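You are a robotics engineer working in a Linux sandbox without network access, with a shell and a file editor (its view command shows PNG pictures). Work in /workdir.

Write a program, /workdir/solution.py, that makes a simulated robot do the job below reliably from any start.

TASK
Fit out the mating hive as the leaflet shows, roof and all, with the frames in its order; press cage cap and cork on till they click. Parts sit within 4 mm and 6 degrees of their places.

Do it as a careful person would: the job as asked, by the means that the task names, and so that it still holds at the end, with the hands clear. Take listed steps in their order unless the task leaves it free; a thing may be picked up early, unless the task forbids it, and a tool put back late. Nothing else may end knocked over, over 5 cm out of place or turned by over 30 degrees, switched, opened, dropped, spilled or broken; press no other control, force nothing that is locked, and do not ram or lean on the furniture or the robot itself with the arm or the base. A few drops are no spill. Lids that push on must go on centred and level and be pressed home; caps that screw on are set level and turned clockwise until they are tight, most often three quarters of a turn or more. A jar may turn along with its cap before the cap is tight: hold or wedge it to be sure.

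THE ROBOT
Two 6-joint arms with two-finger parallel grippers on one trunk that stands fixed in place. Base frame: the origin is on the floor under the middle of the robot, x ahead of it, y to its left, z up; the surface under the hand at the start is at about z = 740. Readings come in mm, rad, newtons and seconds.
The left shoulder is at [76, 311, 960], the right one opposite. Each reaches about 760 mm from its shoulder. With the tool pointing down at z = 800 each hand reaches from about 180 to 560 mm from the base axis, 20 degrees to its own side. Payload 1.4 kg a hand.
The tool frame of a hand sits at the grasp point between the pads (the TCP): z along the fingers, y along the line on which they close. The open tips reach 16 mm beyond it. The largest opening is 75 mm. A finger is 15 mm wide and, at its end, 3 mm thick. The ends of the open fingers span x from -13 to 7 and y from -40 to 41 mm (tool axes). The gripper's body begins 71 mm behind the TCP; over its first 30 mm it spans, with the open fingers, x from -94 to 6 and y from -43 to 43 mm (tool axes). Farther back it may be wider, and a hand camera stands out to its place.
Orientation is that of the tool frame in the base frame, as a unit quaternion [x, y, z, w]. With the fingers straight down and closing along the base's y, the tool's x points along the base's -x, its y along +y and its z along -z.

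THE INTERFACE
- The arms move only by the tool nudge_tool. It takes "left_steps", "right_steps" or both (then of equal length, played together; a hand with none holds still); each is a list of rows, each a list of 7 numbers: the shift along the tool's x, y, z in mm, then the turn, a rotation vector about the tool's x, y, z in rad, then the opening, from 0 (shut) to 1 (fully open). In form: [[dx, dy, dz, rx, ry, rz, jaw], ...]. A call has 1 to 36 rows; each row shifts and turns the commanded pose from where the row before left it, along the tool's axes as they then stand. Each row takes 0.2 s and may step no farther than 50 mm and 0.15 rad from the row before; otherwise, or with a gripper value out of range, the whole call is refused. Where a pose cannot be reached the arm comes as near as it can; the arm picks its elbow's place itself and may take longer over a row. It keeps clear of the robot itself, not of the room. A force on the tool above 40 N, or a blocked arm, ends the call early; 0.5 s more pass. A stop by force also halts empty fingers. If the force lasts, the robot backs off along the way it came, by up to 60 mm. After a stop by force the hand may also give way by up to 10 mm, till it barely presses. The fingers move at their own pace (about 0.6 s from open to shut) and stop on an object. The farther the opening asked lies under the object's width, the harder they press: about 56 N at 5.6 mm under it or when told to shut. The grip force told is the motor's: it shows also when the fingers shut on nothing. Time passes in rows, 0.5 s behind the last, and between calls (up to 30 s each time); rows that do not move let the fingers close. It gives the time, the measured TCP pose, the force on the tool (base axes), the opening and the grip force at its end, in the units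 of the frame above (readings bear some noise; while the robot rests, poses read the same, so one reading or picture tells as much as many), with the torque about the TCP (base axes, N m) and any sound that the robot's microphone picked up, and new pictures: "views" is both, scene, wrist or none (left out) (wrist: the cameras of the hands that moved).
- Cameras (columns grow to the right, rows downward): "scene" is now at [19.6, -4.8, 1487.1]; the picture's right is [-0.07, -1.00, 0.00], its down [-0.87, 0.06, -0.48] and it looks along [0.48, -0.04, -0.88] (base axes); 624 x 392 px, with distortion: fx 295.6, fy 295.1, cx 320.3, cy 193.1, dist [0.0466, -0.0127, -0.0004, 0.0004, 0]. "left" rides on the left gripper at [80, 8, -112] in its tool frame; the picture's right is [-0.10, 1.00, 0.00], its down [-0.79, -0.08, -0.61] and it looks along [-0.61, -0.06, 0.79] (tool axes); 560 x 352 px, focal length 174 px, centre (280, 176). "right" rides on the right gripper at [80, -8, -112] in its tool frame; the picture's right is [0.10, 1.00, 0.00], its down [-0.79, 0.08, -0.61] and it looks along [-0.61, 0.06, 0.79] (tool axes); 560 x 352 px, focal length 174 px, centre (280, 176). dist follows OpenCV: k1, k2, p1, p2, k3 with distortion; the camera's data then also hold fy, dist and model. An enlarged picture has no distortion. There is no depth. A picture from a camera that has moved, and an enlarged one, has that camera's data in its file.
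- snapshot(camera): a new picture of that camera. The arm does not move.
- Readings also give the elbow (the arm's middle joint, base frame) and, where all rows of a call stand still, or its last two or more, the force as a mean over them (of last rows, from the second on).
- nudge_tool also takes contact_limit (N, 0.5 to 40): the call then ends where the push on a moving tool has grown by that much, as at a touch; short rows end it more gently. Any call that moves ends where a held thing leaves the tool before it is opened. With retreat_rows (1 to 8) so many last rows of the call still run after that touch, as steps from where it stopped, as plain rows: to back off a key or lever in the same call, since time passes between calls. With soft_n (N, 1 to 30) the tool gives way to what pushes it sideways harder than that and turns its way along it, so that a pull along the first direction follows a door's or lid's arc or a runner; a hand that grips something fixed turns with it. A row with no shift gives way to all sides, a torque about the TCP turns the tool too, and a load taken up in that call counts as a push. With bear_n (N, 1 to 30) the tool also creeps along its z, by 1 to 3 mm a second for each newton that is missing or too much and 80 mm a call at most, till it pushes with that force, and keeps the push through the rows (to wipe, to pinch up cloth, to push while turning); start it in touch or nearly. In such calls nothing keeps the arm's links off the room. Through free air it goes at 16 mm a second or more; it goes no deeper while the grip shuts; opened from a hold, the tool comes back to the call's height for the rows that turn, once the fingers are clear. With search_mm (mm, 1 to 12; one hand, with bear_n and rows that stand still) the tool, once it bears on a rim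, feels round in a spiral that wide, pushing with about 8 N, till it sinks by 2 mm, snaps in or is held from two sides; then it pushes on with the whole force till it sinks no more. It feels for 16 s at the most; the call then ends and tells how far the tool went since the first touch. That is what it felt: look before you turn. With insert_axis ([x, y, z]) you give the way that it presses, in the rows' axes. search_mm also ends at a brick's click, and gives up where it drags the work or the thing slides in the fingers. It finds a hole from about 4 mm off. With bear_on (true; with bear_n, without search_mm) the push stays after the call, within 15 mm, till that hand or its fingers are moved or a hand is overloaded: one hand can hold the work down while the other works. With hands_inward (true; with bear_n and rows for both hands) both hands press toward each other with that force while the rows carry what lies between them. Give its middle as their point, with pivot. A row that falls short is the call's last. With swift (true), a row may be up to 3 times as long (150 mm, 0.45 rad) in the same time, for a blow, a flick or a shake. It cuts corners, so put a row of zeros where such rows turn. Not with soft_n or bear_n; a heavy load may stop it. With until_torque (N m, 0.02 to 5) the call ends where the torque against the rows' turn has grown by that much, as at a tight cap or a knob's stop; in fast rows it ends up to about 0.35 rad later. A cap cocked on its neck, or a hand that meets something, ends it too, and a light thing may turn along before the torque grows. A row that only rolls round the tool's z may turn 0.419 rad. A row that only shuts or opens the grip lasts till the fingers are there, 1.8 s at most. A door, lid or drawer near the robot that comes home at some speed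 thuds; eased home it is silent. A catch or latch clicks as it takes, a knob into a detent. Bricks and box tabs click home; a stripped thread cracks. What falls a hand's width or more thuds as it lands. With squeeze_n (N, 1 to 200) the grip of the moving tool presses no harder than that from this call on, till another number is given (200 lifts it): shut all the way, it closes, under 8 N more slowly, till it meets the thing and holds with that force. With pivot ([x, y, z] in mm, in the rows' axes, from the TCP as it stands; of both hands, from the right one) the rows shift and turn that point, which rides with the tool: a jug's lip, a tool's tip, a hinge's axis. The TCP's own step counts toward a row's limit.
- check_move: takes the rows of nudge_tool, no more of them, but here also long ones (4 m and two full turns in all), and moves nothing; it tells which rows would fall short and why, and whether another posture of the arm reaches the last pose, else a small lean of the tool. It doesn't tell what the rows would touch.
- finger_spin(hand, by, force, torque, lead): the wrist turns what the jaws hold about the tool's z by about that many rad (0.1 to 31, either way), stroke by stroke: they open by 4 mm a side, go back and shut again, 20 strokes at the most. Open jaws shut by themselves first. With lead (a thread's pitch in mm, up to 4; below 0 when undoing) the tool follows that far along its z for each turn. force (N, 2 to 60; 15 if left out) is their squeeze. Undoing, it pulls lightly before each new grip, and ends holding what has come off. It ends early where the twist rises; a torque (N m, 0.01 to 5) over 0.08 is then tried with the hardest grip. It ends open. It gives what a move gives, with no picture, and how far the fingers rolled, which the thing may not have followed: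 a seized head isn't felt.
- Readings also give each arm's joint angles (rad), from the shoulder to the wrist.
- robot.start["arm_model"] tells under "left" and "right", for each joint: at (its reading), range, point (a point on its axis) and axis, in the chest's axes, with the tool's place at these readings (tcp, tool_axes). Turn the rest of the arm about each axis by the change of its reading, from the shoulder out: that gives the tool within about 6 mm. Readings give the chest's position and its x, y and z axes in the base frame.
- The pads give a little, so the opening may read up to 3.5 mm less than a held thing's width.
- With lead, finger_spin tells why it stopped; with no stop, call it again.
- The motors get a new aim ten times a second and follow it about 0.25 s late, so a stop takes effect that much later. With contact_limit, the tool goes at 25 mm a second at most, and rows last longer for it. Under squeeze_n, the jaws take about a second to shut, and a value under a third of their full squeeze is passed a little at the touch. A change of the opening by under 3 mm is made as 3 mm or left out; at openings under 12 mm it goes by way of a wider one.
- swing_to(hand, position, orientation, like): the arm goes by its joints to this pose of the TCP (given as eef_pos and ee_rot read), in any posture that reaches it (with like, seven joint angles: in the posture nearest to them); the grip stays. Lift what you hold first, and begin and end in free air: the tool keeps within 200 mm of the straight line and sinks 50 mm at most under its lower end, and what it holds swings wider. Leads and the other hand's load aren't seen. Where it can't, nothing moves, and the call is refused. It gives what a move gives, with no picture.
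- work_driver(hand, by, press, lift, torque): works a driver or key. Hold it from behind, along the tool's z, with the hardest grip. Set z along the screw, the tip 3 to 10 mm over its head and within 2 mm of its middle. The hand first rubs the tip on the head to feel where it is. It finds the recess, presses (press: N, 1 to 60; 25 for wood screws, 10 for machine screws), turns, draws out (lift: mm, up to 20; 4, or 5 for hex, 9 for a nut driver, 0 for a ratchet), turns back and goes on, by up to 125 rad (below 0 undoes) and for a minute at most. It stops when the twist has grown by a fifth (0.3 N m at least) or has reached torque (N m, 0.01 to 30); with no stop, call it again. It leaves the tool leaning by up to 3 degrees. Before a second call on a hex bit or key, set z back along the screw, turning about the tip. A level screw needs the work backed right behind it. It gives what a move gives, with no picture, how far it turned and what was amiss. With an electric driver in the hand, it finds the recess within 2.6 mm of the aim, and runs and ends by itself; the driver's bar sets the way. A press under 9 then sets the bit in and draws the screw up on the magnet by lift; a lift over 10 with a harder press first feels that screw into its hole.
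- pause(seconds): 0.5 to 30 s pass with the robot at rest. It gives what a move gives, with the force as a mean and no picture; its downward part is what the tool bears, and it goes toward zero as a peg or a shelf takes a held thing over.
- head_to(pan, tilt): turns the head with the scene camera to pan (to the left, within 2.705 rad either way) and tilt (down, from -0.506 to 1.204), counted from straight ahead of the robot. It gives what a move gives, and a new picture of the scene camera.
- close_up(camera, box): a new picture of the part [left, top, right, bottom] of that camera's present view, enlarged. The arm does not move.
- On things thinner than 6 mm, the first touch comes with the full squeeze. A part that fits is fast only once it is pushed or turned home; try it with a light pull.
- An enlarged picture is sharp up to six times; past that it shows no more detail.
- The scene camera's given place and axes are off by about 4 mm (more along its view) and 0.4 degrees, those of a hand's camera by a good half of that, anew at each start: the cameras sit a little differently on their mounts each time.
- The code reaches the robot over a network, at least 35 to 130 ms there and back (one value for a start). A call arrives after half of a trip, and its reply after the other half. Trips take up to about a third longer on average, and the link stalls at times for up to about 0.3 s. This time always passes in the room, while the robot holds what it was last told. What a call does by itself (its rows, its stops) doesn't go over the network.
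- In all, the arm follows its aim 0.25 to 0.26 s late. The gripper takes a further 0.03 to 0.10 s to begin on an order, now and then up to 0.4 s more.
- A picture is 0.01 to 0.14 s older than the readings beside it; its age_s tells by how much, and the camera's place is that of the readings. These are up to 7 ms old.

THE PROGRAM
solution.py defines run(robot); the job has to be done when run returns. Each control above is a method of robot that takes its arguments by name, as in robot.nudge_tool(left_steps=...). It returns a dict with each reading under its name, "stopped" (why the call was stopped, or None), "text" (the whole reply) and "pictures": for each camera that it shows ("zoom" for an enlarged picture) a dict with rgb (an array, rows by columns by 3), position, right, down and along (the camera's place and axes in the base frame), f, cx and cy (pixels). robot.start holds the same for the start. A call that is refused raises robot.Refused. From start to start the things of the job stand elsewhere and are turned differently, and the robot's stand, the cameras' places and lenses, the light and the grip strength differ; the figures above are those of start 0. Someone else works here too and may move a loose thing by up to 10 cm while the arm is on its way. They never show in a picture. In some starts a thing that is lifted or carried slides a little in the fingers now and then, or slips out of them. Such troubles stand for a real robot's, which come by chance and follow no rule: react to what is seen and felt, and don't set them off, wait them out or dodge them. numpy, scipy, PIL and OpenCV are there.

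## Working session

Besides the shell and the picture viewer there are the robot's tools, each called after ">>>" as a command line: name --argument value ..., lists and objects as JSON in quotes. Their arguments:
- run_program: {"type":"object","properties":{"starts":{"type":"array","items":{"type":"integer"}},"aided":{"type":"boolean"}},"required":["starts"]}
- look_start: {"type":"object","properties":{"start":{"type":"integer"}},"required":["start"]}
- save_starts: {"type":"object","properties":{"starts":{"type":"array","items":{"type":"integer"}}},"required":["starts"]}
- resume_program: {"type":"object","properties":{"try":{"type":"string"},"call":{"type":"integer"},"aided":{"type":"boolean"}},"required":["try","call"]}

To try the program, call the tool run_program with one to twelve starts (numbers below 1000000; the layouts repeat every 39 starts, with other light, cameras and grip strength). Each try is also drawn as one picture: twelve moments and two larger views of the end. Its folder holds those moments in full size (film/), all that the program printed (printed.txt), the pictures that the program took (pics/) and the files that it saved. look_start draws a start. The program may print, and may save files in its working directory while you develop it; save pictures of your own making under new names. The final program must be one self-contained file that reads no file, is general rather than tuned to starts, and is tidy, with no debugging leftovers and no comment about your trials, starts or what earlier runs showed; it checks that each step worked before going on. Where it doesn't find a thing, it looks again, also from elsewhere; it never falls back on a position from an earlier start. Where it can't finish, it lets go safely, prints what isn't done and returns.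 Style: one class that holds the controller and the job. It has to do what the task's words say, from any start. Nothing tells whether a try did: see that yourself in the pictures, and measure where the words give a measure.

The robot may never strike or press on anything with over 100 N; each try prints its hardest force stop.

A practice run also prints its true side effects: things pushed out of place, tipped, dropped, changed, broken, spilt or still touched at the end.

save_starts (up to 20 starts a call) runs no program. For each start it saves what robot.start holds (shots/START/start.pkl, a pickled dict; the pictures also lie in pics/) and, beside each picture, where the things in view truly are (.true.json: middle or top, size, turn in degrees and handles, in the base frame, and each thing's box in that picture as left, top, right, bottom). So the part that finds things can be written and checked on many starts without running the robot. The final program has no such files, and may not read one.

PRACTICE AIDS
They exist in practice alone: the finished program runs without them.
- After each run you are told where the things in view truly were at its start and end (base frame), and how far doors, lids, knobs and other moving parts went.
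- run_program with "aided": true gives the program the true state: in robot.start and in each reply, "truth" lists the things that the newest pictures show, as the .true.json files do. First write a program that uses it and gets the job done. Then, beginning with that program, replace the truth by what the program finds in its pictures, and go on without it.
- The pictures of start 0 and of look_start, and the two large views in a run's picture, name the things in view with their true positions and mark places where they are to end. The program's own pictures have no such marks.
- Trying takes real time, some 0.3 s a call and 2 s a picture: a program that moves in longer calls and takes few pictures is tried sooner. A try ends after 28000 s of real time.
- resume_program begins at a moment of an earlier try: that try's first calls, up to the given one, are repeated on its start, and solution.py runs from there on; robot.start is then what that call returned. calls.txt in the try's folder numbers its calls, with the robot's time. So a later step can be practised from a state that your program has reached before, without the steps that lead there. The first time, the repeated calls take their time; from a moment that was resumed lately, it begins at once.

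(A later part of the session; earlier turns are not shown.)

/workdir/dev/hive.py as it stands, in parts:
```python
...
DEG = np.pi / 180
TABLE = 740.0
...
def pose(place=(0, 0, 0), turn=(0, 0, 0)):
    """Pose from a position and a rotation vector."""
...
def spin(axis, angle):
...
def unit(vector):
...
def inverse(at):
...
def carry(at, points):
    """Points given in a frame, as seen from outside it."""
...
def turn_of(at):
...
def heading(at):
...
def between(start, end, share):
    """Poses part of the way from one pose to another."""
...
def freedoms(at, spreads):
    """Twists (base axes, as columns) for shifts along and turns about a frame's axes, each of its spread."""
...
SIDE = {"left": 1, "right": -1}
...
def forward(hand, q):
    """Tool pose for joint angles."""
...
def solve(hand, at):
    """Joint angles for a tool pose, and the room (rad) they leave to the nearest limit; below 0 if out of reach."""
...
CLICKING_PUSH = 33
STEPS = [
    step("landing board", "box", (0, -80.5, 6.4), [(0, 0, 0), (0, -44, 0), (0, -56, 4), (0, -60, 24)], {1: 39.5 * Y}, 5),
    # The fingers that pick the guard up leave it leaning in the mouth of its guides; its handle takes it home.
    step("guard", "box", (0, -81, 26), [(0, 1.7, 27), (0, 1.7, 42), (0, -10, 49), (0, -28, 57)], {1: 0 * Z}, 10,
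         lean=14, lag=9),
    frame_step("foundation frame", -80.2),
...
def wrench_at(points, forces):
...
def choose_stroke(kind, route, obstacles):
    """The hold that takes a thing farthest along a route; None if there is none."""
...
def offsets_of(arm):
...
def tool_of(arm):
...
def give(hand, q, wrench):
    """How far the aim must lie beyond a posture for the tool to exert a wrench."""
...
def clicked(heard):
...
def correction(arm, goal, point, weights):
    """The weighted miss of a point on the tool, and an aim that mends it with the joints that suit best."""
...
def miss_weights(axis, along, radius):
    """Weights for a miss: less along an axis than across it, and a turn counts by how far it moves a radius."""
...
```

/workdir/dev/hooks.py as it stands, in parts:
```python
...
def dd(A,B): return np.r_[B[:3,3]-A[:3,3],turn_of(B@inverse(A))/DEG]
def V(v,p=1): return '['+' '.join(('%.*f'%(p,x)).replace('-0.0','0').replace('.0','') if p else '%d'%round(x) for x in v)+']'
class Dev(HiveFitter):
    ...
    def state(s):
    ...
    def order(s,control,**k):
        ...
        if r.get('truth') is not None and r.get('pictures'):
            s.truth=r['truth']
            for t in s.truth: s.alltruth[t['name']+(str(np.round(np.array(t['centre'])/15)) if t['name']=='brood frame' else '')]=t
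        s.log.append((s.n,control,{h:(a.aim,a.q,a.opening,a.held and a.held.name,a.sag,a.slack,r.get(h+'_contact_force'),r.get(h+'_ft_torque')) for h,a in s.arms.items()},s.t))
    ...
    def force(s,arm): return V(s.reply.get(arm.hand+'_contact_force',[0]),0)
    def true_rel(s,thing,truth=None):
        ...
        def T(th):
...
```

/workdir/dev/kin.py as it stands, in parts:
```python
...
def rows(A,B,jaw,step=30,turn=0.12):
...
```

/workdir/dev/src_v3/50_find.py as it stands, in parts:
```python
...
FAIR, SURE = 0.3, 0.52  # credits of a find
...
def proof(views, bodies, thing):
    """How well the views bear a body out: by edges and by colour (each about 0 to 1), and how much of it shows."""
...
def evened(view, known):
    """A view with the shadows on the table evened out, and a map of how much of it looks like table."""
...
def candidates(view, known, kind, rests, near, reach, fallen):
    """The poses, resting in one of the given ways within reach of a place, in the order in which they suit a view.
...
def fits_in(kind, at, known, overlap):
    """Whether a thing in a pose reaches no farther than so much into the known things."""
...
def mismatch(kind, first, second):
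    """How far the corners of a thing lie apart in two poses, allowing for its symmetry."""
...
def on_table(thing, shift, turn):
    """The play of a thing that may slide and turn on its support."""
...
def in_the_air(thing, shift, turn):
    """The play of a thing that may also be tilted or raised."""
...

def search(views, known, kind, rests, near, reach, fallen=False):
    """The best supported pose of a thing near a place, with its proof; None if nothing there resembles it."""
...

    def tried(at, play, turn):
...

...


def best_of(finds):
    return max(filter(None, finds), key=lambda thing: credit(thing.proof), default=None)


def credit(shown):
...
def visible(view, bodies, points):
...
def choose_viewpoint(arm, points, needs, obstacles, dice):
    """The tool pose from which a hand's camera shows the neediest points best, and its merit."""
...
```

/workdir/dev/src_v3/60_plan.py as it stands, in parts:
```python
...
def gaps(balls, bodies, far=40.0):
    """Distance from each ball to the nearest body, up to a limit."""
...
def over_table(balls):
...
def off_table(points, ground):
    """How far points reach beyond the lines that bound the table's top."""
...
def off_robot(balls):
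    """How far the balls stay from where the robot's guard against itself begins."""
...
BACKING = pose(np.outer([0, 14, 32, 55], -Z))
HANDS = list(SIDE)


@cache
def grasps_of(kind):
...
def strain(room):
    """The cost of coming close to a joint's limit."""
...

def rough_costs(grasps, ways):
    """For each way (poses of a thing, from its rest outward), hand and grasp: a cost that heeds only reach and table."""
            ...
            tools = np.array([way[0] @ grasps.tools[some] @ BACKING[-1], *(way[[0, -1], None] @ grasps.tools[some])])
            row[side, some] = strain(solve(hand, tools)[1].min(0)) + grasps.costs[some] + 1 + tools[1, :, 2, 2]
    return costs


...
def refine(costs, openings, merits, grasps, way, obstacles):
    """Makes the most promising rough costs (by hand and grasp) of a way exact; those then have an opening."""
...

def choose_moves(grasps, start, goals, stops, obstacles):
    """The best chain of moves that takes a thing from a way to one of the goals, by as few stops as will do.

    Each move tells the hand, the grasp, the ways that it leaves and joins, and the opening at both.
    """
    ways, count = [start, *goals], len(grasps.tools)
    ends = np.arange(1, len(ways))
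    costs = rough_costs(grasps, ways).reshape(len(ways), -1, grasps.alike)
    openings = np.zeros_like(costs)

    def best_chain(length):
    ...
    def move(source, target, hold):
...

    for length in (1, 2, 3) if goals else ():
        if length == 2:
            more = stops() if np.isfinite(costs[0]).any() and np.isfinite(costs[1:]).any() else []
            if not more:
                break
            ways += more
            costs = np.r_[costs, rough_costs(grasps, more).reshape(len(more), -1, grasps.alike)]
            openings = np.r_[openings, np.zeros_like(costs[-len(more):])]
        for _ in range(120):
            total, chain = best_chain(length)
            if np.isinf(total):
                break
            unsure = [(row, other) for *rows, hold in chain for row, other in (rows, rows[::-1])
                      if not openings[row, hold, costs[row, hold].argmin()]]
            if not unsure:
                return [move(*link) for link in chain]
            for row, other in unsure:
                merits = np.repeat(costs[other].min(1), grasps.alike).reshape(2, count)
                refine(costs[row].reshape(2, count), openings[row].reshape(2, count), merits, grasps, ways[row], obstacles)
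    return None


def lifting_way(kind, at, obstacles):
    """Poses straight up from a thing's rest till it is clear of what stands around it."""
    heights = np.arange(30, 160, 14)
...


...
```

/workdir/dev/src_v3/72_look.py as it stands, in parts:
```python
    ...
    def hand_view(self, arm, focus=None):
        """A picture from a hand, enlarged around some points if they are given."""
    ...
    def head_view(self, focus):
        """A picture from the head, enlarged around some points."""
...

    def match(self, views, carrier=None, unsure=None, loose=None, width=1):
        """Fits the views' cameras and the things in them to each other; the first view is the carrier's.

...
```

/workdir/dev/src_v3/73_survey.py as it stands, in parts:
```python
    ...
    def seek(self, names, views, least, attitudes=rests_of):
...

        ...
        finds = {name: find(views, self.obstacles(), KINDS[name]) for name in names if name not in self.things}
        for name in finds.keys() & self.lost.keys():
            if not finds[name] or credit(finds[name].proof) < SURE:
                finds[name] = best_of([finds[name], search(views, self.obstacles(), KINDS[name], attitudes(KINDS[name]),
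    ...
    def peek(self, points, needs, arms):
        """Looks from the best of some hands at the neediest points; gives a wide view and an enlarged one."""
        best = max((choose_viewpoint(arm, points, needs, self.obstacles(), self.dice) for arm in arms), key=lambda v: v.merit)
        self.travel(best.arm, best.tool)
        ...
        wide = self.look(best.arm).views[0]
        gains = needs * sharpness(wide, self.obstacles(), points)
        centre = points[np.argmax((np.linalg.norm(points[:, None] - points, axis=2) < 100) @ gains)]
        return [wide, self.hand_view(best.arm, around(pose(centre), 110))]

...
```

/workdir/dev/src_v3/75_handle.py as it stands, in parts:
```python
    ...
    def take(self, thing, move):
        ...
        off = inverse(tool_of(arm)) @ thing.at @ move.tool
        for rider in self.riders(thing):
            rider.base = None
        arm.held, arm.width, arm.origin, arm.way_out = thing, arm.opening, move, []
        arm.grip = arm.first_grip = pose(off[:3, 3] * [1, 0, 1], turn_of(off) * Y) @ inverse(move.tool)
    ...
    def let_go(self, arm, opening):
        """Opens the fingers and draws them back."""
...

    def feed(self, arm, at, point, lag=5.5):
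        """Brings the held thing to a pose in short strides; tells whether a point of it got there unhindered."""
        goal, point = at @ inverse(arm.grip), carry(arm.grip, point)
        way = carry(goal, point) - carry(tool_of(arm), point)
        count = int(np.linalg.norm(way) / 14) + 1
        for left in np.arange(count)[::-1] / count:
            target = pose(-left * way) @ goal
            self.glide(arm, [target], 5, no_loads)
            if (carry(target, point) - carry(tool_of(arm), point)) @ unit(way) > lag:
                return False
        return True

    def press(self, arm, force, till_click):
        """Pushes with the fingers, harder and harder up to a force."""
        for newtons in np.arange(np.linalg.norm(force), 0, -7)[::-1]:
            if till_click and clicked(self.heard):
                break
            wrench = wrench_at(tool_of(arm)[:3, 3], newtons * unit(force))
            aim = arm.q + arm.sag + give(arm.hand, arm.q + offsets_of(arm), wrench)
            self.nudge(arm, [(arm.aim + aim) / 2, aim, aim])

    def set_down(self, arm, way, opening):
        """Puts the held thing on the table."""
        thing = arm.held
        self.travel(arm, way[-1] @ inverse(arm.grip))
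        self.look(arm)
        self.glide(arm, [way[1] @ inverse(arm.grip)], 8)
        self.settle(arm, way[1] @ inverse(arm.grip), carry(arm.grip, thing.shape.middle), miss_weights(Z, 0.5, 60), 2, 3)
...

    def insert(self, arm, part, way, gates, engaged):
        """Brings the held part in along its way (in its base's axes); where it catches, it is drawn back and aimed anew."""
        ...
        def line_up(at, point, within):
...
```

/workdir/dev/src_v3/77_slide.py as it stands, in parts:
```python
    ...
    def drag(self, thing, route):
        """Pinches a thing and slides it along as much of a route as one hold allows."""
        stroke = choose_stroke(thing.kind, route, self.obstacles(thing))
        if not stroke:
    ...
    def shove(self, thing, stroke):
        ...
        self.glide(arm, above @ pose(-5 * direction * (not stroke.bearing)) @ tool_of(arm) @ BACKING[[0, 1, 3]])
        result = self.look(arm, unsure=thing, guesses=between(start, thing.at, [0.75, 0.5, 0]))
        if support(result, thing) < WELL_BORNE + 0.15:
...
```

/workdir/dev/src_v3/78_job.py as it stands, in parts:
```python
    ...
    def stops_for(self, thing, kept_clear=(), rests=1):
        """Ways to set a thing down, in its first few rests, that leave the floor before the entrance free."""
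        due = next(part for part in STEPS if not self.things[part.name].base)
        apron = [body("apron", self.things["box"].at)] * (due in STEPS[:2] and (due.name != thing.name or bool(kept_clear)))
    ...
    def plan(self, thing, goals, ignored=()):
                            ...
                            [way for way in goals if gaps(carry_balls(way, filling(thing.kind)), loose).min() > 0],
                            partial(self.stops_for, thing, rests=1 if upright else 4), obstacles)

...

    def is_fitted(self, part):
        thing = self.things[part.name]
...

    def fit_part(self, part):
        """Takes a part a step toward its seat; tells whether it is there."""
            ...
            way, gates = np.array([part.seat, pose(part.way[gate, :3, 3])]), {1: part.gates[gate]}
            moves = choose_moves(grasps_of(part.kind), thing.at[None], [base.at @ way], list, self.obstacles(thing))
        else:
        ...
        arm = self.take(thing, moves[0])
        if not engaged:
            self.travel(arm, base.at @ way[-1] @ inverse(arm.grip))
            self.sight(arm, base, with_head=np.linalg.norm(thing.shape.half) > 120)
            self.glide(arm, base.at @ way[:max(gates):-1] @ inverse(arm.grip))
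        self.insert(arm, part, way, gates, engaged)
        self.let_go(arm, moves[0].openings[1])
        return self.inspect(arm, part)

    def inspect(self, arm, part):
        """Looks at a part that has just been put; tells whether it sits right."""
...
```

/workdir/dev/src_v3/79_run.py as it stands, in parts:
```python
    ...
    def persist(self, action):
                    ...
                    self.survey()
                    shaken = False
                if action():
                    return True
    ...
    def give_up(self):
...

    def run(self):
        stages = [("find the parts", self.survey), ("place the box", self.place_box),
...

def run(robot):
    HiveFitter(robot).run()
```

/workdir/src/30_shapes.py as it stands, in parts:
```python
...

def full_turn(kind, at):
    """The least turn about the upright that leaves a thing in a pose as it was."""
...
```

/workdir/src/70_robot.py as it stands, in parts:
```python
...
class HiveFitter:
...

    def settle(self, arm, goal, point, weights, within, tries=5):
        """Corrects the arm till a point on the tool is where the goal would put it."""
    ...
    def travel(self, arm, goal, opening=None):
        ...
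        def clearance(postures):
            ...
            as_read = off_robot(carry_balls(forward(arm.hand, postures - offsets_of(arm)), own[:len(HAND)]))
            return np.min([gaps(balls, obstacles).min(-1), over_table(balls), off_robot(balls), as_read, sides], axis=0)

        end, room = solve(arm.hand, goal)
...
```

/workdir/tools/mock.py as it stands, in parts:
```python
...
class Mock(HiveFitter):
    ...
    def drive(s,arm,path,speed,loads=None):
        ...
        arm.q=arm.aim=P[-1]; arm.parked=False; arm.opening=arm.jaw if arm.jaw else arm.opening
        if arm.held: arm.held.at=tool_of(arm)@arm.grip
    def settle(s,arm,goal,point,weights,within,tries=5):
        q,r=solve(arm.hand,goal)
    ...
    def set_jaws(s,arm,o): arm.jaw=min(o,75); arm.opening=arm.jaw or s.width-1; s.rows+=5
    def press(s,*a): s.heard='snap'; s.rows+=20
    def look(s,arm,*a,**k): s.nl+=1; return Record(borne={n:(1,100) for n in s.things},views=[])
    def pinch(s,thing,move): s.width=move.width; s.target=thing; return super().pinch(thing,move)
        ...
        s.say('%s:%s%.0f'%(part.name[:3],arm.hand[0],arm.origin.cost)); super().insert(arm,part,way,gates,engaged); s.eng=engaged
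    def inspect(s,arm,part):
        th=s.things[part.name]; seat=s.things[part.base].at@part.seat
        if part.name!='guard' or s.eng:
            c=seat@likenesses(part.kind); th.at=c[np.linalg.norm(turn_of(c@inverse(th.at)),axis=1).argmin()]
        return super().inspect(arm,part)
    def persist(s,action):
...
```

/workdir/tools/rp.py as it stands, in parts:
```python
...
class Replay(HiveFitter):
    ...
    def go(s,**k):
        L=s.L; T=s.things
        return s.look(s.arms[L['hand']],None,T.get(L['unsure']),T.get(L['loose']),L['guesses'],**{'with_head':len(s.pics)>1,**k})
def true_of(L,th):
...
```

```bash
cd /workdir/tools && python3 - <<'E'
from ed import *
sub('77_slide.py','choose_stroke(thing.kind, route, self.obstacles(thing))','choose_stroke(thing.kind, route, self.obstacles(thing) + self.riders(thing)[1:])')
cut('72_look.py','    def match(self',None,'''    def showing(self, views):
        """The things of which the views should show something, the sharpest first."""
        things, finest = [thing for thing in self.obstacles() if thing.kind != "leaflet"], {}
        marks = [carry(thing.at, thing.shape.edges[:, :2].mean(1)) for thing in things]
        points, owners = np.concatenate(marks), np.repeat(np.arange(len(things)), list(map(len, marks)))
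        for view in views:
            grain = np.linalg.norm(points - view.at[:3, 3], axis=1) / view.f
            for k in np.flatnonzero(visible(view, things, points) & (grain < 2.5)):
                finest[owners[k]] = min(finest.get(owners[k], np.inf), grain[k])
        return [things[number] for number in sorted(finest, key=finest.get)]

    def match(self, views, wanted, carrier, unsure, loose, width):
        """Fits the views' cameras and the wanted things to each other; the first view is the carrier's.

        An unsure thing may have slid, and if loose it may also be tilted or raised; width widens all that.
        What the views don't bear out stays as it was known.
        """
        held = carrier and carrier.held
        load = self.riders(held) if held else []
        play = [([view, *load * (view is views[0])], view.play) for view in views]
        for thing in wanted:
            radius, slides = np.linalg.norm(thing.shape.half), not thing.base or thing.kind == "crown board"
            if thing is held:
                twists = width * freedoms(tool_of(carrier), [2.5, 1.2, 2.5, 1.5 * DEG, 4 * DEG, 1.5 * DEG])
            elif thing is unsure and loose:
                twists = in_the_air(thing, 2.5 * width, width * min(2.5 / radius, 0.06))[1]
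            else:
                spread = (1 + 1.5 * slides) * width if thing is unsure else 0.4 + 0.4 * slides + slides * bool(thing.base)
                twists = on_table(thing, spread, spread / radius)[1]
            play.append((self.riders(thing), twists))
        before = [thing.at for thing in wanted]
        result = fit(views, self.obstacles(), wanted, play)
        for thing, at in zip(wanted, before):
            if support(result, thing) < 0.2 and not thing.base:
                self.shift(thing, at)
        return result

    def interpret(self, views, carrier=None, unsure=None, loose=False, guesses=()):
        """Matches views in several ways, each from what was known, and keeps the best fit.

        guesses are other poses from which the unsure thing may have slid; they are given the benefit of the doubt.
        """
        chief = [thing for thing in (carrier and carrier.held, unsure) if thing]
        wanted = chief + [thing for thing in self.showing(views) if all(thing is not other for other in chief)][:8]
        members = [*views, *self.obstacles()]
        known, best = [member.at for member in members], None
        for guess, width in (*[(guess, 1) for guess in guesses], (None, 1), (None, 3)):
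            if width > 1 and best.merit > WELL_BORNE + 0.03:
                break
            for member, at in zip(members, known):
                member.at = at
            if guess is not None:
                self.shift(unsure, guess)
            if carrier:
                self.follow(carrier, carrier.first_grip)
            result = self.match(views, wanted, carrier, unsure, loose and guess is None, width)
            result.merit = np.mean([support(result, thing) for thing in chief] or [support(result)]) + 0.04 * (guess is not None)
            if not best or result.merit > best.merit + 0.03:
                best, best.views, best.poses = result, views, [member.at for member in members]
        for member, at in zip(members, best.poses):
            member.at = at
        return best

    def look(self, arm, focus=None, with_head=False, **doubts):
        """Takes a picture from a hand and learns from it where the hand, its load and the things around are; gives the fit."""
        views = [self.hand_view(arm, focus)]
        if with_head:
            shown = [corners_of(thing) for thing in (arm.held, doubts.get("unsure")) if thing]
            views.append(self.head_view(np.concatenate(shown)))
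        result = self.interpret(views, arm, **doubts)
        if support(result) > 0.2:
            errors, arm.calibrated = views[0].errors, True
            arm.error = arm.error + errors @ result.amounts[:6]
            arm.doubt = arm.doubt - 0.9 * errors @ (np.eye(6) - result.covariance[:6, :6]) @ errors.T
        if arm.held:
            if support(result, arm.held) > 0.25:
                arm.grip = inverse(tool_of(arm)) @ arm.held.at
            if mismatch(arm.held.kind, arm.grip, arm.first_grip) > 8 or with_head and support(result, arm.held) > 0.5:
                arm.first_grip = arm.grip
            self.follow(arm, arm.grip)
        return result

    def sight(self, arm, thing, **options):
        """Looks at a thing that the hand is about to work on; it may have been moved meanwhile."""
        before = thing.at
        result = self.look(arm, unsure=thing, loose=not thing.base and not lies_firmly(thing), **options)
        if support(result, thing) < WELL_BORNE and not thing.base:
            views = [result.views[0], self.head_view(around(thing.at, 170))]
            if max(self.refind(thing, views, 125), support(result, thing) - 0.05) < 0.22 and thing.kind != "box":
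                self.forget(thing)
                raise RuntimeError(f"the {thing.name} is gone")
        if mismatch(thing.kind, thing.at, before) > 22:
            raise RuntimeError(f"the {thing.name} isn't where it was")

    def refind(self, thing, views, reach):
        """Searches views for a thing that has slid from its known place; gives how well its pose is then borne out."""
        others, centre = self.obstacles(thing), pose(middle_of(thing) * [1, 1, 0])
        rest = spin(Z, -heading(thing.at)) @ inverse(centre) @ thing.at
        known = credit(proof(views, self.obstacles(), thing))
        found = search(views, others, thing.kind, [rest], centre[:2, 3], (reach, reach))
        if found and credit(found.proof) > max(known + 0.08, 0.35):
            self.shift(thing, nearest(thing.kind, found.at, thing.at))
            return credit(found.proof)
        return known

    def face(self, points, needs, arms):
        """Brings the best of some hands to where its camera shows the neediest points; gives that arm."""
        best = max((choose_viewpoint(arm, points, needs, self.obstacles(), self.dice) for arm in arms), key=lambda v: v.merit)
        self.travel(best.arm, best.tool)
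        return best.arm
''')
sub('30_shapes.py','''def full_turn(''','''def nearest(kind, at, other):
    """Of the poses in which a thing looks the same, the one that is turned most like another pose."""
    alike = at @ likenesses(kind)
    return alike[np.linalg.norm(turn_of(alike @ inverse(other)), axis=1).argmin()]


def full_turn(''')
cut('73_survey.py','        best = max((choose_viewpoint','        gains = needs','''        arm = self.face(points, needs, arms)
        if not arm.calibrated:
            self.look(arm)
        wide = self.look(arm).views[0]
''')
sub('73_survey.py','self.hand_view(best.arm, around','self.hand_view(arm, around')
sub('73_survey.py','''        for name in finds.keys() & self.lost.keys():
''','''        for part in (part for part in STEPS if part.name in finds.keys() & self.lost.keys() and part.base in self.things):
            seat = self.things[part.base].at @ part.seat
            if np.linalg.norm((seat - self.lost[part.name].at)[:2, 3]) < 80:
                finds[part.name] = best_of([finds[part.name], tried(views, self.obstacles(), part.kind, seat, on_table, 2 * DEG)])
        for name in finds.keys() & self.lost.keys():
''')
cut('50_find.py','def search(','def best_of','''def tried(views, known, kind, at, play, turn):
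    """A thing fitted to views from a first pose, with its proof; None if there is no room for it there."""
    thing = body(kind, at)
    fit(views, known + [thing], [thing], [play(thing, 4, turn)], stages=(0, 1))
    thing.proof = proof(views, known + [thing], thing)
    return thing if fits_in(kind, thing.at, known, 6) and corners_of(thing)[:, 2].min() > TABLE - 4 else None


def search(views, known, kind, rests, near, reach, fallen=False):
    """The best supported pose of a thing near a place, with its proof; None if nothing there resembles it."""
    views, found = [evened(view, known) for view in views], []
    for view in views:
        for rank, at in zip(range(16), candidates(view, known, kind, rests, near, reach, fallen)):
            if rank > 4 and any(found) and credit(best_of(found).proof) > SURE:
                break
            found.append(tried(views, known, kind, at, on_table, 5 / np.linalg.norm(SHAPES[kind].half)))
            propped = fallen and tried(views, known, kind, at, in_the_air, 10 * DEG)
            if propped:
                propped.proof.edges *= 0.85
                found.append(propped)
    return best_of(found)


''')

# ---- handle
sub('75_handle.py','''        for rider in self.riders(thing):
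            rider.base = None
        arm.held,''','''        thing.base, self.at_hand = None, None
        arm.held,''')
cut('75_handle.py','    def feed(','    def set_down','''    def feed(self, arm, at, point, lag=5.5):
        """Brings the held thing to a pose in strides, short at first; tells whether a point of it got there unhindered."""
        goal, point = at @ inverse(arm.grip), carry(arm.grip, point)
        way = carry(goal, point) - carry(tool_of(arm), point)
        length, weights = np.linalg.norm(way), miss_weights(Z, 1, max(np.linalg.norm(arm.held.shape.half), 40))
        short = [done for done in (3, 6, 9, 12) if done < length - 2]
        for done in [*short, *np.linspace(length, max(short, default=0), int(length / 13) + 1, endpoint=False)[::-1]]:
            target = pose((done - length) * unit(way)) @ goal
            aim = correction(arm, target, point, weights)[1]
            self.nudge(arm, np.linspace(arm.aim, aim, 3 + (done not in short))[1:])
            if (carry(target, point) - carry(tool_of(arm), point)) @ unit(way) > lag - 1.3 * (done in short):
                return False
        return True

    def press(self, arm, force, till_click):
        """Pushes with the fingers, harder and harder up to a force."""
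        start, postures = arm.aim, arm.q + offsets_of(arm)
        for newtons in np.arange(np.linalg.norm(force), 0, -6)[::-1]:
            if till_click and clicked(self.heard):
                break
            aim = start + give(arm.hand, postures, wrench_at(tool_of(arm)[:3, 3], newtons * unit(force)))
            try:
                self.nudge(arm, [(arm.aim + aim) / 2, aim, aim])
            except RuntimeError:
                break

''')
cut('75_handle.py','    def insert(',None,'''    def line_up(self, arm, target, at, point, weights, within):
        """Looks and corrects till a point of the held thing stays where a pose in a target's axes wants it."""
        for turn in range(4):
            goal, tip = target.at @ at @ inverse(arm.grip), carry(arm.grip, point)
            if turn and correction(arm, goal, tip, weights)[0] < 1.3 * within:
                break
            self.settle(arm, goal, tip, weights, within if turn else 2.5)
            if turn < 3:
                focus = np.r_[corners_of(arm.held), around(arm.held.at @ pose(point), 40)]
                self.look(arm, focus, with_head=True, unsure=target)

    def insert(self, arm, part, way, gates, engaged):
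        """Brings the held part in along its way (in its base's axes); where it catches, it is drawn back and aimed anew."""
        thing, base = arm.held, self.things[part.base]
        inward, radius = unit(way[0, :3, 3] - way[1, :3, 3]), np.linalg.norm(thing.shape.half[:2])
        aside, weights = np.array([X, np.cross(inward, X)]), miss_weights(base.at[:3, :3] @ inward, 0.4, max(radius, 15))
        home, clicks = np.allclose(way[0, :3, 3], part.seat[:3, 3], atol=1), part.push == CLICKING_PUSH
        self.heard, arm.way_out = "", base.at @ way
        for gate in sorted(gates, reverse=True):
            point, beyond = gates[gate], max([other for other in gates if other < gate], default=0)
            target = self.things[part.guide] if part.guide and beyond else base
            marks = way if target is base else inverse(SEATS[target.name]) @ way
            for attempt in range(8):
                dither = pose(0.9 * attempt ** 0.5 * np.array([np.cos(2.4 * attempt), np.sin(2.4 * attempt)]) @ aside)
                if attempt:
                    outward = -base.at[:3, :3] @ inward
                    depth = (carry(target.at @ marks[gate], point) - carry(thing.at, point)) @ outward
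                    self.relax(arm)
                    self.glide(arm, [pose(depth * outward) @ tool_of(arm)], 8, no_loads)
                elif engaged:
                    squared = base.at @ way[0]
                    squared[:3, 3] += carry(thing.at, point) - carry(squared, point)
                    self.glide(arm, [squared @ inverse(arm.grip)], 4, no_loads)
                elif gate == max(gates):
                    self.glide(arm, [target.at @ marks[gate] @ inverse(arm.grip)], 8, no_loads)
                if attempt or not engaged:
                    self.line_up(arm, target, dither @ marks[gate], point, weights, 1.5 if radius > 120 or beyond else 1.0)
                end = marks[beyond] if beyond else pose(1.5 * inward) @ dither @ marks[0]
                if self.feed(arm, target.at @ end, point, part.lag):
                    if home and not beyond:
                        self.press(arm, base.at[:3, :3] @ inward * part.push, clicks)
                    if not clicks:
                        break
                if clicks and clicked(self.heard):
                    self.clicked.add(part.name)
                    break
            else:
                raise RuntimeError(f"the {thing.name} doesn't go in")
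        if part.name == "crown board":
            self.line_up(arm, base, way[0], 0 * Z, miss_weights(Z, 0, radius), 1.2)
''')

# ---- job
cut('78_job.py','    def is_fitted(','    def fit_part','')
sub('78_job.py','''        if not engaged:
            self.travel(arm, base.at @ way[-1] @ inverse(arm.grip))
            self.sight(arm, base, with_head=np.linalg.norm(thing.shape.half) > 120)
            self.glide(arm, base.at @ way[:max(gates):-1] @ inverse(arm.grip))
        self.insert(arm, part, way, gates, engaged)
        self.let_go(arm, moves[0].openings[1])
        return self.inspect(arm, part)
''','''        if not engaged:
            self.travel(arm, base.at @ way[-1] @ inverse(arm.grip))
            self.sight(arm, base, with_head=True)
            self.glide(arm, base.at @ way[:max(gates):-1] @ inverse(arm.grip))
        self.insert(arm, part, way, gates, engaged and shift @ unit(outward) > 2.5)
        self.let_go(arm, moves[0].openings[1])
        return self.inspect(part, arm)
''')
cut('78_job.py','    def inspect(',None,'''    def sits_right(self, part):
        """Tells whether a part is on its seat, as far as it is known, and if so notes that it is fitted."""
        thing, seat = self.things[part.name], self.things[part.base].at @ part.seat
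        shift, turn = off_seat(part.kind, thing.at, seat)
        level = np.abs(carry(thing.at, thing.shape.hull)[:, 2] - carry(seat, thing.shape.hull)[:, 2]).max() < 4.5
        placed = np.linalg.norm(shift[:2]) < part.play and abs(turn[2]) * thing.shape.half[:2].max() < part.play + 0.5
        if part.push == CLICKING_PUSH:
            level, placed, shift = part.name in self.clicked, np.linalg.norm(shift) < 12, 0 * shift
        thing.base = part.base if level and placed else None
        if thing.base:
            self.shift(thing, nearest(part.kind, seat @ pose(shift * [1, 1, 0], turn * Z), thing.at))
        return bool(thing.base)

    def inspect(self, part, arm=None):
        """Looks at a part that has been put, in doubt also from elsewhere; tells whether it sits right."""
        thing, base = self.things[part.name], self.things[part.base]
        thing.base = None
        for again in (False, True):
            seat = nearest(part.kind, base.at @ part.seat, thing.at)
            focus, doubts = np.r_[corners_of(thing), around(seat, 30)], {"unsure": thing, "loose": True, "guesses": [seat]}
            if again:
                points = carry(seat, thing.shape.edges[:, :2].mean(1))
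                arm = self.face(points, np.ones(len(points)), self.arms.values())
                self.look(arm)
            if arm:
                shown = support(self.look(arm, focus, with_head=True, **doubts), thing)
            else:
                shown = support(self.interpret([self.head_view(np.r_[focus, corners_of(base)])], **doubts), thing)
            if (shown > 0.25 or again and part.name in self.clicked) and self.sits_right(part):
                return True
            if arm and shown > (0.2 if again else WELL_BORNE):
                return False
        self.forget(thing)
        raise RuntimeError(f"the {part.name} doesn't show at its place")

    def look_over(self, parts):
        """Inspects fitted parts once more, from the head; those that have shifted are due again."""
        for part in parts:
            if self.things[part.name].base:
                for arm in self.arms.values():
                    self.park(arm)
                self.inspect(part)
        return True
''')
cut('79_run.py','    def run(self)','def run(robot)','''    def due(self):
        return [part for part in STEPS if part.name not in self.things or not self.things[part.name].base]

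    def run(self):
        going = self.persist(self.survey) and self.persist(self.place_box)
        for _ in range(len(STEPS) + 6):
            if going and self.due():
                part = self.due()[0]
                going = (self.persist(partial(self.fit_part, part))
                         and self.persist(partial(self.look_over, RECHECKS.get(part.name, []))))
        self.give_up()
        print("Not fitted: " + ", ".join(part.name for part in self.due()) + "." if self.due() else "The hive is fitted out.")


''')
sub('78_job.py','due = next(part for part in STEPS if not self.things[part.name].base)','due = self.due()[0]')
E
cd .. && grep -n "at_hand" src/*.py
```

```text
src/70_robot.py:26:        self.at_hand = None
src/75_handle.py:6:        arm, self.at_hand = self.arms[move.hand], (thing.kind, move.tool)
src/75_handle.py:29:        thing.base, self.at_hand = None, None
src/79_run.py:35:                if self.at_hand:
src/79_run.py:36:                    shun(*self.at_hand)
src/79_run.py:37:                troubles, shaken, self.at_hand = troubles + 1, True, None
```

```bash
cd /workdir/tools && python3 - <<'E'
from ed import *
sub('75_handle.py','        thing.base, self.at_hand = None, None\n','        thing.base = None\n')
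sub('79_run.py','''                    shaken = False
                if action():''','''                shaken, self.at_hand = False, None
                if action():''')
sub('60_plan.py','''            row[side, some] = strain(solve(hand, tools)[1].min(0)) + grasps.costs[some] + 1 + tools[1, :, 2, 2]
''','''            row[side, some] = strain(solve(hand, tools)[1].min(0)) + grasps.costs[some] + awkwardness(tools[1])
''')
sub('60_plan.py','''def rough_costs(''','''def awkwardness(tools):
    """The cost of fingers that lean, and of a camera that looks at them from low down."""
    return 1 + tools[..., 2, 2] + 7 * (0.6 + tools[..., 2, :3] @ CAMERA_SIGHT).clip(0)


def rough_costs(''')
sub('60_plan.py','''HANDS = list(SIDE)
''','''HANDS = list(SIDE)
CAMERA_SIGHT = np.array([-0.58, 0, 0.81])
DETOUR = 6  # the cost of setting a thing down on its way
''')
sub('60_plan.py','''def choose_moves(grasps, start, goals, stops, obstacles):
    """The best chain of moves that takes a thing from a way to one of the goals, by as few stops as will do.
''','''def choose_moves(grasps, start, goals, stops, obstacles, ground):
    """The best chain of moves that takes a thing from a way to one of the goals, if need be by some stops.
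''')
sub('60_plan.py','''    ways, count = [start, *goals], len(grasps.tools)
    ends = np.arange(1, len(ways))
    costs = rough_costs(grasps, ways).reshape(len(ways), -1, grasps.alike)
    openings = np.zeros_like(costs)
''','''    def first_costs(some):
        risks = ((off_table(np.array([way[:1, :3, 3] for way in some]), ground) + 130).clip(0) / 50) ** 2
        return rough_costs(grasps, some).reshape(len(some), -1, grasps.alike) + risks[:, None, None]

    ways, count = [start, *goals], len(grasps.tools)
    ends, costs = np.arange(1, len(ways)), first_costs(ways)
    openings, moves, least = np.zeros_like(costs), None, np.inf
''')
cut('60_plan.py','    for length in (1, 2, 3) if goals','def lifting_way','''    for length in (1, 2, 3) if goals else ():
        if moves and least < costs[0].min() + costs[ends].min() + (DETOUR + 2.5) * (length - 1):
            break
        if length == 2:
            more = stops() if np.isfinite(costs[0]).any() and np.isfinite(costs[1:]).any() else []
            if not more:
                break
            ways, costs = ways + more, np.r_[costs, first_costs(more)]
            openings = np.r_[openings, np.zeros_like(costs[-len(more):])]
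        for _ in range(120):
            total, chain = best_chain(length)
            if total + DETOUR * (length - 1) >= least:
                break
            unsure = [(row, other) for *rows, hold in chain for row, other in (rows, rows[::-1])
                      if not openings[row, hold, costs[row, hold].argmin()]]
            if not unsure:
                moves, least = [move(*link) for link in chain], total + DETOUR * (length - 1)
            for row, other in unsure:
                merits = np.repeat(costs[other].min(1), grasps.alike).reshape(2, count)
                refine(costs[row].reshape(2, count), openings[row].reshape(2, count), merits, grasps, ways[row], obstacles)
    return moves


''')
sub('78_job.py','partial(self.stops_for, thing, rests=1 if upright else 4), obstacles)','partial(self.stops_for, thing, rests=1 if upright else 4), obstacles, self.ground)')
sub('78_job.py','[base.at @ way], list, self.obstacles(thing))','[base.at @ way], list, self.obstacles(thing), self.ground)')
sub('70_robot.py','''            return np.min([gaps(balls, obstacles).min(-1), over_table(balls), off_robot(balls), as_read, sides], axis=0)
''','''            if arm.held:
                sides = np.minimum(sides, -40 - off_table(carry(forward(arm.hand, postures), carry(arm.grip, [arm.held.shape.middle])), self.ground))
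            return np.min([gaps(balls, obstacles).min(-1), over_table(balls), off_robot(balls), as_read, sides], axis=0)
''')
sub('77_slide.py','result = self.look(arm, unsure=thing, guesses=between(start, thing.at, [0.75, 0.5, 0]))','result = self.look(arm, with_head=True, unsure=thing, guesses=between(start, thing.at, [0.75, 0.5, 0]))')
# dev hooks
H='/workdir/dev/hooks.py'
cut(H,'    def look(s,arm','    def settle','''    def interpret(s,views,carrier=None,unsure=None,loose=False,guesses=()):
        pre=s.state(); r=super().interpret(views,carrier,unsure,loose,guesses)
        s.looks.append(dict(n=s.n,hand=carrier and carrier.hand,pre=pre,post=s.state(),unsure=unsure and unsure.name,loose=loose,guesses=guesses,views=[Record(**{**vars(v),'image':None}) for v in r.views],truth=s.truth))
        if not carrier: s.say('  head %.2f %s %.2f %s'%(support(r),unsure.name[:5],support(r,unsure),s.true_rel(unsure)))
        return r
    def look(s,arm,focus=None,with_head=False,**k):
        e0=tool_of(arm); g0=arm.grip if arm.held else None; s.truth=[]
        r=super().look(arm,focus,with_head,**k); ch=[t for t in [arm.held,k.get('unsure')] if t]
        s.say('  look',arm.hand[0],V(dd(e0,tool_of(arm))[:3]),'' if g0 is None else 'grip'+V(dd(pose(),inverse(arm.grip)@g0),0),'%.2f'%support(r),' ; '.join('%s %.2f %s'%(t.name[:5],support(r,t),s.true_rel(t)) for t in ch))
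        return r
''')
sub(H,"            s.truth=r['truth']\n","            s.truth=[t for t in s.truth or [] if k.get('camera')=='scene' and all(t['name']!=u['name'] for u in r['truth'])]*(s.log[-1][1] in('snapshot','close_up') if s.log else 0)+r['truth']\n")
sub(H,'''    def inspect(s,arm,part):
        ok=super().inspect(arm,part);''','''    def inspect(s,part,arm=None):
        ok=super().inspect(part,arm);''')
M='/workdir/tools/mock.py'
sub(M,'def inspect(s,arm,part):','def look_over(s,parts): return True\n    def feed(s,arm,at,point,lag=0): s.glide(arm,[at@inverse(arm.grip)],5); return True\n    def inspect(s,part,arm=None):')
sub(M,'return super().inspect(arm,part)','return s.sits_right(part)')
sub(M,"    def press(s,*a): s.heard='snap'; s.rows+=20","    def press(s,*a): s.heard='snap'; s.rows+=20")
sub(M,"        if arm.held: arm.held.at=tool_of(arm)@arm.grip\n    def settle","        s.follow(arm,arm.grip)\n    def settle")
R='/workdir/tools/rp.py'
sub(R,"return s.look(s.arms[L['hand']],None,T.get(L['unsure']),T.get(L['loose']),L['guesses'],**{'with_head':len(s.pics)>1,**k})","return s.look(s.arms[L['hand']],None,len(s.pics)>1,unsure=T.get(L['unsure']),loose=bool(L['loose']),guesses=L['guesses'])")
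E
cd .. && python3 build.py hooks full && cat dev/full.py && cd tools && export OMP_NUM_THREADS=1 && (QUIET=1 python3 mock.py 25 > /tmp/a.txt 2>&1 & QUIET=1 python3 mock.py 20; wait; cat /tmp/a.txt); python3 rp.py crown,roof,cage 026_start25
```

```text
def run(robot): main(robot,lambda d:d.run())
20 27s sim758 looks82 stop(float,r3) stop(cork,l6) HIT(box -3) shove(guard,l60,24) drag(box) stop(landi,l2) lan:l5 stop(guard,l12) gua:l5 gua:l4 fou:l4 bro:l3 sec:l3 hon:l4 fee:l4 flo:r8 cro:r4 cag:l4 cor:l3 cap:l5 roo:r3
25 19s sim725 looks72 stop(feede,l1) drag(box) stop(float,l2) lan:l15 gua:l19 gua:r1 fou:l13 bro:l12 sec:l12 hon:l12 fee:l7 flo:l8 cro:r3 cag:l7 cor:r7 cap:l9 roo:r3
('026_start25', 'crown board') 4 mean [ 0.2 -0.2 -0.8 -0.1] rms xy 0.8 z 1.5 tilt 0.4 sup [0.62 0.57]
('026_start25', 'cage') 3 mean [-0.8  1.5  1.5  0.3] rms xy 2.3 z 1.6 tilt 0.6 sup [0.57 0.57]
('026_start25', 'roof') 36 mean [-0.6  0.4  1.7 -0.2] rms xy 1.0 z 1.8 tilt 0.4 sup [0.7  0.56]
```

```bash
cd /workdir/tools && cat all.sh && mkdir -p /tmp/mk && cp ../dev/hive.py /tmp/mk/ && (nohup nice -n 15 ./all.sh mock.py /tmp/m.txt $(seq 0 38) > /dev/null 2>&1 &)
```

```text
#!/bin/bash
# all.sh script out starts...
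export OMP_NUM_THREADS=1; s=$1; o=$2; shift 2; rm -f $o
echo "$@" | tr ' ' '\n' | xargs -P 2 -I{} sh -c "QUIET=1 python3 /workdir/tools/$s {} >> $o 2>&1"
sort -n $o -o $o
```

>>> run_program --starts '[20,29,2,7]' --aided true

```text
start 20: the program ran to its end; ended at 748 s after 515 calls; force stops 0; side effects: none; picture: runs/027_start20/film.png
truly, at the start (base frame, mm): hive box middle [436.0, 50.0, 807.0], turned -90.0 degrees; landing board middle [545.0, 288.0, 753.0], turned -9.0 degrees; mouse guard middle [428.0, 572.0, 745.0], turned 158.0 degrees; foundation frame middle [366.0, 400.0, 797.0], turned -88.0 degrees; brood frame middle [369.0, 320.0, 797.0], turned -88.0 degrees; brood frame middle [364.0, 440.0, 797.0], turned -88.0 degrees; honey frame middle [367.0, 360.0, 797.0], turned -88.0 degrees; frame feeder middle [370.0, 265.0, 797.0], turned -88.0 degrees; feeder float middle [295.0, 87.0, 782.0], turned -1.0 degrees; crown board middle [325.0, -298.0, 755.0], turned -91.0 degrees; queen cage middle [530.0, 500.0, 776.0], turned 41.0 degrees; hive roof middle [546.0, -264.0, 773.0], turned -99.0 degrees; cage cap middle [363.0, -111.0, 746.0], turned -8.0 degrees; feed cork middle [258.0, 177.0, 752.0], turned -6.0 degrees; frame rack middle [367.0, 350.0, 787.0], turned -88.0 degrees; parts block middle [550.0, 410.0, 752.0], turned -90.0 degrees
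truly, at the end (base frame, mm): hive box middle [364.0, 107.0, 807.0], turned -5.0 degrees; landing board middle [357.0, 32.0, 759.0], turned -5.0 degrees; mouse guard middle [518.0, 616.0, 745.0], turned -118.0 degrees; foundation frame middle [366.0, 400.0, 797.0], turned -88.0 degrees; brood frame middle [369.0, 320.0, 797.0], turned -88.0 degrees; brood frame middle [364.0, 440.0, 797.0], turned -88.0 degrees; honey frame middle [367.0, 360.0, 797.0], turned -88.0 degrees; frame feeder middle [370.0, 265.0, 797.0], turned -88.0 degrees; feeder float middle [325.0, 570.0, 782.0], turned 178.0 degrees; crown board middle [325.0, -298.0, 755.0], turned -91.0 degrees; queen cage middle [530.0, 500.0, 776.0], turned 41.0 degrees; hive roof middle [546.0, -264.0, 773.0], turned -99.0 degrees; cage cap middle [363.0, -111.0, 746.0], turned -8.0 degrees; frame rack middle [367.0, 350.0, 787.0], turned -88.0 degrees
Trouble: the left arm was stopped in row 2 (left hand): the arm was blocked (forearm on something outside); the commanded pose is now the measured one.
Trouble: the guard isn't between the fingers.
Trouble: the guard isn't between the fingers.
Trouble: the guard isn't between the fingers.
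Trouble: the guard isn't between the fingers.
Trouble: the guard isn't between the fingers.
Trouble: the guard isn't between the fingers.
Trouble: the guard isn't between the fingers.
Trouble: the guard isn't between the fingers.
Not fitted: guard, foundation frame, brood frame, second brood frame, honey frame, feeder, float, crown board, cage, cork, cap, roof.

start 29: the program ran to its end; ended at 402 s after 284 calls; force stops 0; side effects: none; picture: runs/027_start29/film.png
truly, at the start (base frame, mm): hive box middle [434.0, -48.0, 807.0], turned -90.0 degrees; landing board middle [582.0, 79.0, 753.0], turned 94.0 degrees; foundation frame middle [399.0, 285.0, 797.0], turned -103.0 degrees; brood frame middle [381.0, 207.0, 797.0], turned -103.0 degrees; brood frame middle [408.0, 324.0, 797.0], turned -103.0 degrees; honey frame middle [390.0, 246.0, 797.0], turned -103.0 degrees; frame feeder middle [368.0, 153.0, 797.0], turned -103.0 degrees; feeder float middle [278.0, -96.0, 782.0], turned 151.0 degrees; crown board middle [320.0, -463.0, 755.0], turned 93.0 degrees; queen cage middle [297.0, 412.0, 776.0], turned -44.0 degrees; hive roof middle [534.0, -331.0, 773.0], turned -82.0 degrees; feed cork middle [332.0, -273.0, 752.0], turned 49.0 degrees; frame rack middle [387.0, 236.0, 787.0], turned -103.0 degrees; parts block middle [550.0, 310.0, 752.0], turned -90.0 degrees
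truly, at the end (base frame, mm): hive box middle [384.0, -136.0, 807.0], turned -152.0 degrees; landing board middle [349.0, -70.0, 759.0], turned -152.0 degrees; mouse guard middle [346.0, -55.0, 809.0], turned -151.0 degrees; foundation frame middle [399.0, 285.0, 797.0], turned -103.0 degrees; brood frame middle [381.0, 207.0, 797.0], turned -103.0 degrees; brood frame middle [408.0, 324.0, 797.0], turned -103.0 degrees; honey frame middle [390.0, 246.0, 797.0], turned -103.0 degrees; frame feeder middle [368.0, 153.0, 797.0], turned -103.0 degrees; feeder float middle [474.0, -521.0, 782.0], turned 90.0 degrees; crown board middle [320.0, -463.0, 755.0], turned 93.0 degrees; queen cage middle [297.0, 412.0, 776.0], turned -44.0 degrees; hive roof middle [534.0, -332.0, 773.0], turned -82.0 degrees; cage cap middle [607.0, -116.0, 746.0], turned 132.0 degrees; feed cork middle [375.0, -283.0, 752.0], turned 51.0 degrees
Trouble: the guard isn't between the fingers.
Trouble: the guard isn't where it was.
Trouble: the guard is in the box's way.
Trouble: the guard is in the box's way.
Trouble: the guard is in the box's way.
Trouble: the guard is in the box's way.
Trouble: the guard is in the box's way.
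Trouble: the guard is in the box's way.
Not fitted: guard, foundation frame, brood frame, second brood frame, honey frame, feeder, float, crown board, cage, cork, cap, roof.

start 2: the program ran to its end; ended at 1402 s after 1044 calls; force stops 1, the hardest at 46 N; side effects: mh cage cap is still touched; picture: runs/027_start2/film.png
truly, at the start (base frame, mm): hive box middle [469.0, -38.0, 807.0], turned -89.0 degrees; landing board middle [561.0, 196.0, 753.0], turned -91.0 degrees; foundation frame middle [375.0, 308.0, 797.0], turned -95.0 degrees; brood frame middle [368.0, 228.0, 797.0], turned -95.0 degrees; brood frame middle [378.0, 348.0, 797.0], turned -95.0 degrees; honey frame middle [371.0, 268.0, 797.0], turned -95.0 degrees; frame feeder middle [363.0, 173.0, 797.0], turned -95.0 degrees; feeder float middle [319.0, 37.0, 782.0], turned 6.0 degrees; crown board middle [380.0, -362.0, 755.0], turned -91.0 degrees; queen cage middle [749.0, 131.0, 776.0], turned 101.0 degrees; hive roof middle [619.0, -341.0, 773.0], turned 93.0 degrees; feed cork middle [329.0, -109.0, 752.0], turned -165.0 degrees; frame rack middle [370.0, 258.0, 787.0], turned -95.0 degrees; parts block middle [600.0, 310.0, 752.0], turned -90.0 degrees
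truly, at the end (base frame, mm): hive box middle [453.0, -65.0, 807.0], turned -128.0 degrees; landing board middle [392.0, -19.0, 759.0], turned -128.0 degrees; mouse guard middle [382.0, -10.0, 794.0], turned -128.0 degrees; brood frame middle [463.0, -60.0, 824.0], turned -128.0 degrees; frame feeder middle [411.0, -125.0, 824.0], turned -128.0 degrees; crown board middle [455.0, -67.0, 890.0], turned -128.0 degrees; queen cage middle [442.0, -23.0, 861.0], turned 52.0 degrees; hive roof middle [600.0, -360.0, 773.0], turned 99.0 degrees; cage cap middle [457.0, -10.0, 890.0], turned -38.0 degrees; feed cork middle [440.0, -149.0, 885.0], turned -133.0 degrees; frame rack middle [370.0, 258.0, 787.0], turned -95.0 degrees; parts block middle [600.0, 310.0, 752.0], turned -90.0 degrees; leaflet middle [851.0, -173.0, 873.0], turned -86.0 degrees
Trouble: the cork is gone.
Trouble: the right arm was stopped in row 2 (right hand): the force on the tool passed its limit at 46 N (the readings are from after the stop); the commanded pose is now the measured one.
Trouble: the right arm doesn't reach.
Trouble: the right arm finds no way.
Trouble: the right arm finds no way.
Trouble: the right arm finds no way.
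Trouble: the right arm finds no way.
Trouble: the right arm finds no way.
Trouble: the right arm finds no way.
Trouble: the right arm finds no way.
Trouble: the right arm finds no way.
Trouble: the right arm finds no way.
Not fitted: cap, roof.

start 7: the program ran to its end; ended at 1938 s after 1666 calls; force stops 0; side effects: none; picture: runs/027_start7/film.png
truly, at the start (base frame, mm): hive box middle [550.0, -111.0, 807.0], turned -16.0 degrees; landing board middle [669.0, 138.0, 753.0], turned -76.0 degrees; mouse guard middle [785.0, 297.0, 745.0], turned 144.0 degrees; foundation frame middle [442.0, 246.0, 797.0], turned -83.0 degrees; brood frame middle [452.0, 167.0, 797.0], turned -83.0 degrees; brood frame middle [437.0, 286.0, 797.0], turned -83.0 degrees; honey frame middle [447.0, 206.0, 797.0], turned -83.0 degrees; frame feeder middle [458.0, 112.0, 797.0], turned -83.0 degrees; feeder float middle [373.0, -12.0, 782.0], turned -3.0 degrees; crown board middle [387.0, -471.0, 755.0], turned -83.0 degrees; queen cage middle [657.0, 343.0, 776.0], turned -131.0 degrees; hive roof middle [608.0, -424.0, 773.0], turned -92.0 degrees; cage cap middle [484.0, -289.0, 746.0], turned -12.0 degrees; feed cork middle [319.0, -197.0, 752.0], turned -21.0 degrees; frame rack middle [448.0, 196.0, 787.0], turned -83.0 degrees; parts block middle [600.0, 260.0, 752.0], turned -90.0 degrees
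truly, at the end (base frame, mm): hive box middle [454.0, -92.0, 807.0], turned -136.0 degrees; landing board middle [402.0, -37.0, 759.0], turned -136.0 degrees; mouse guard middle [392.0, -27.0, 794.0], turned -136.0 degrees; hive roof middle [456.0, -95.0, 900.0], turned 44.0 degrees
Trouble: the landing board doesn't go in.
Trouble: the landing board doesn't go in.
Trouble: the landing board doesn't go in.
The hive is fitted out.
```

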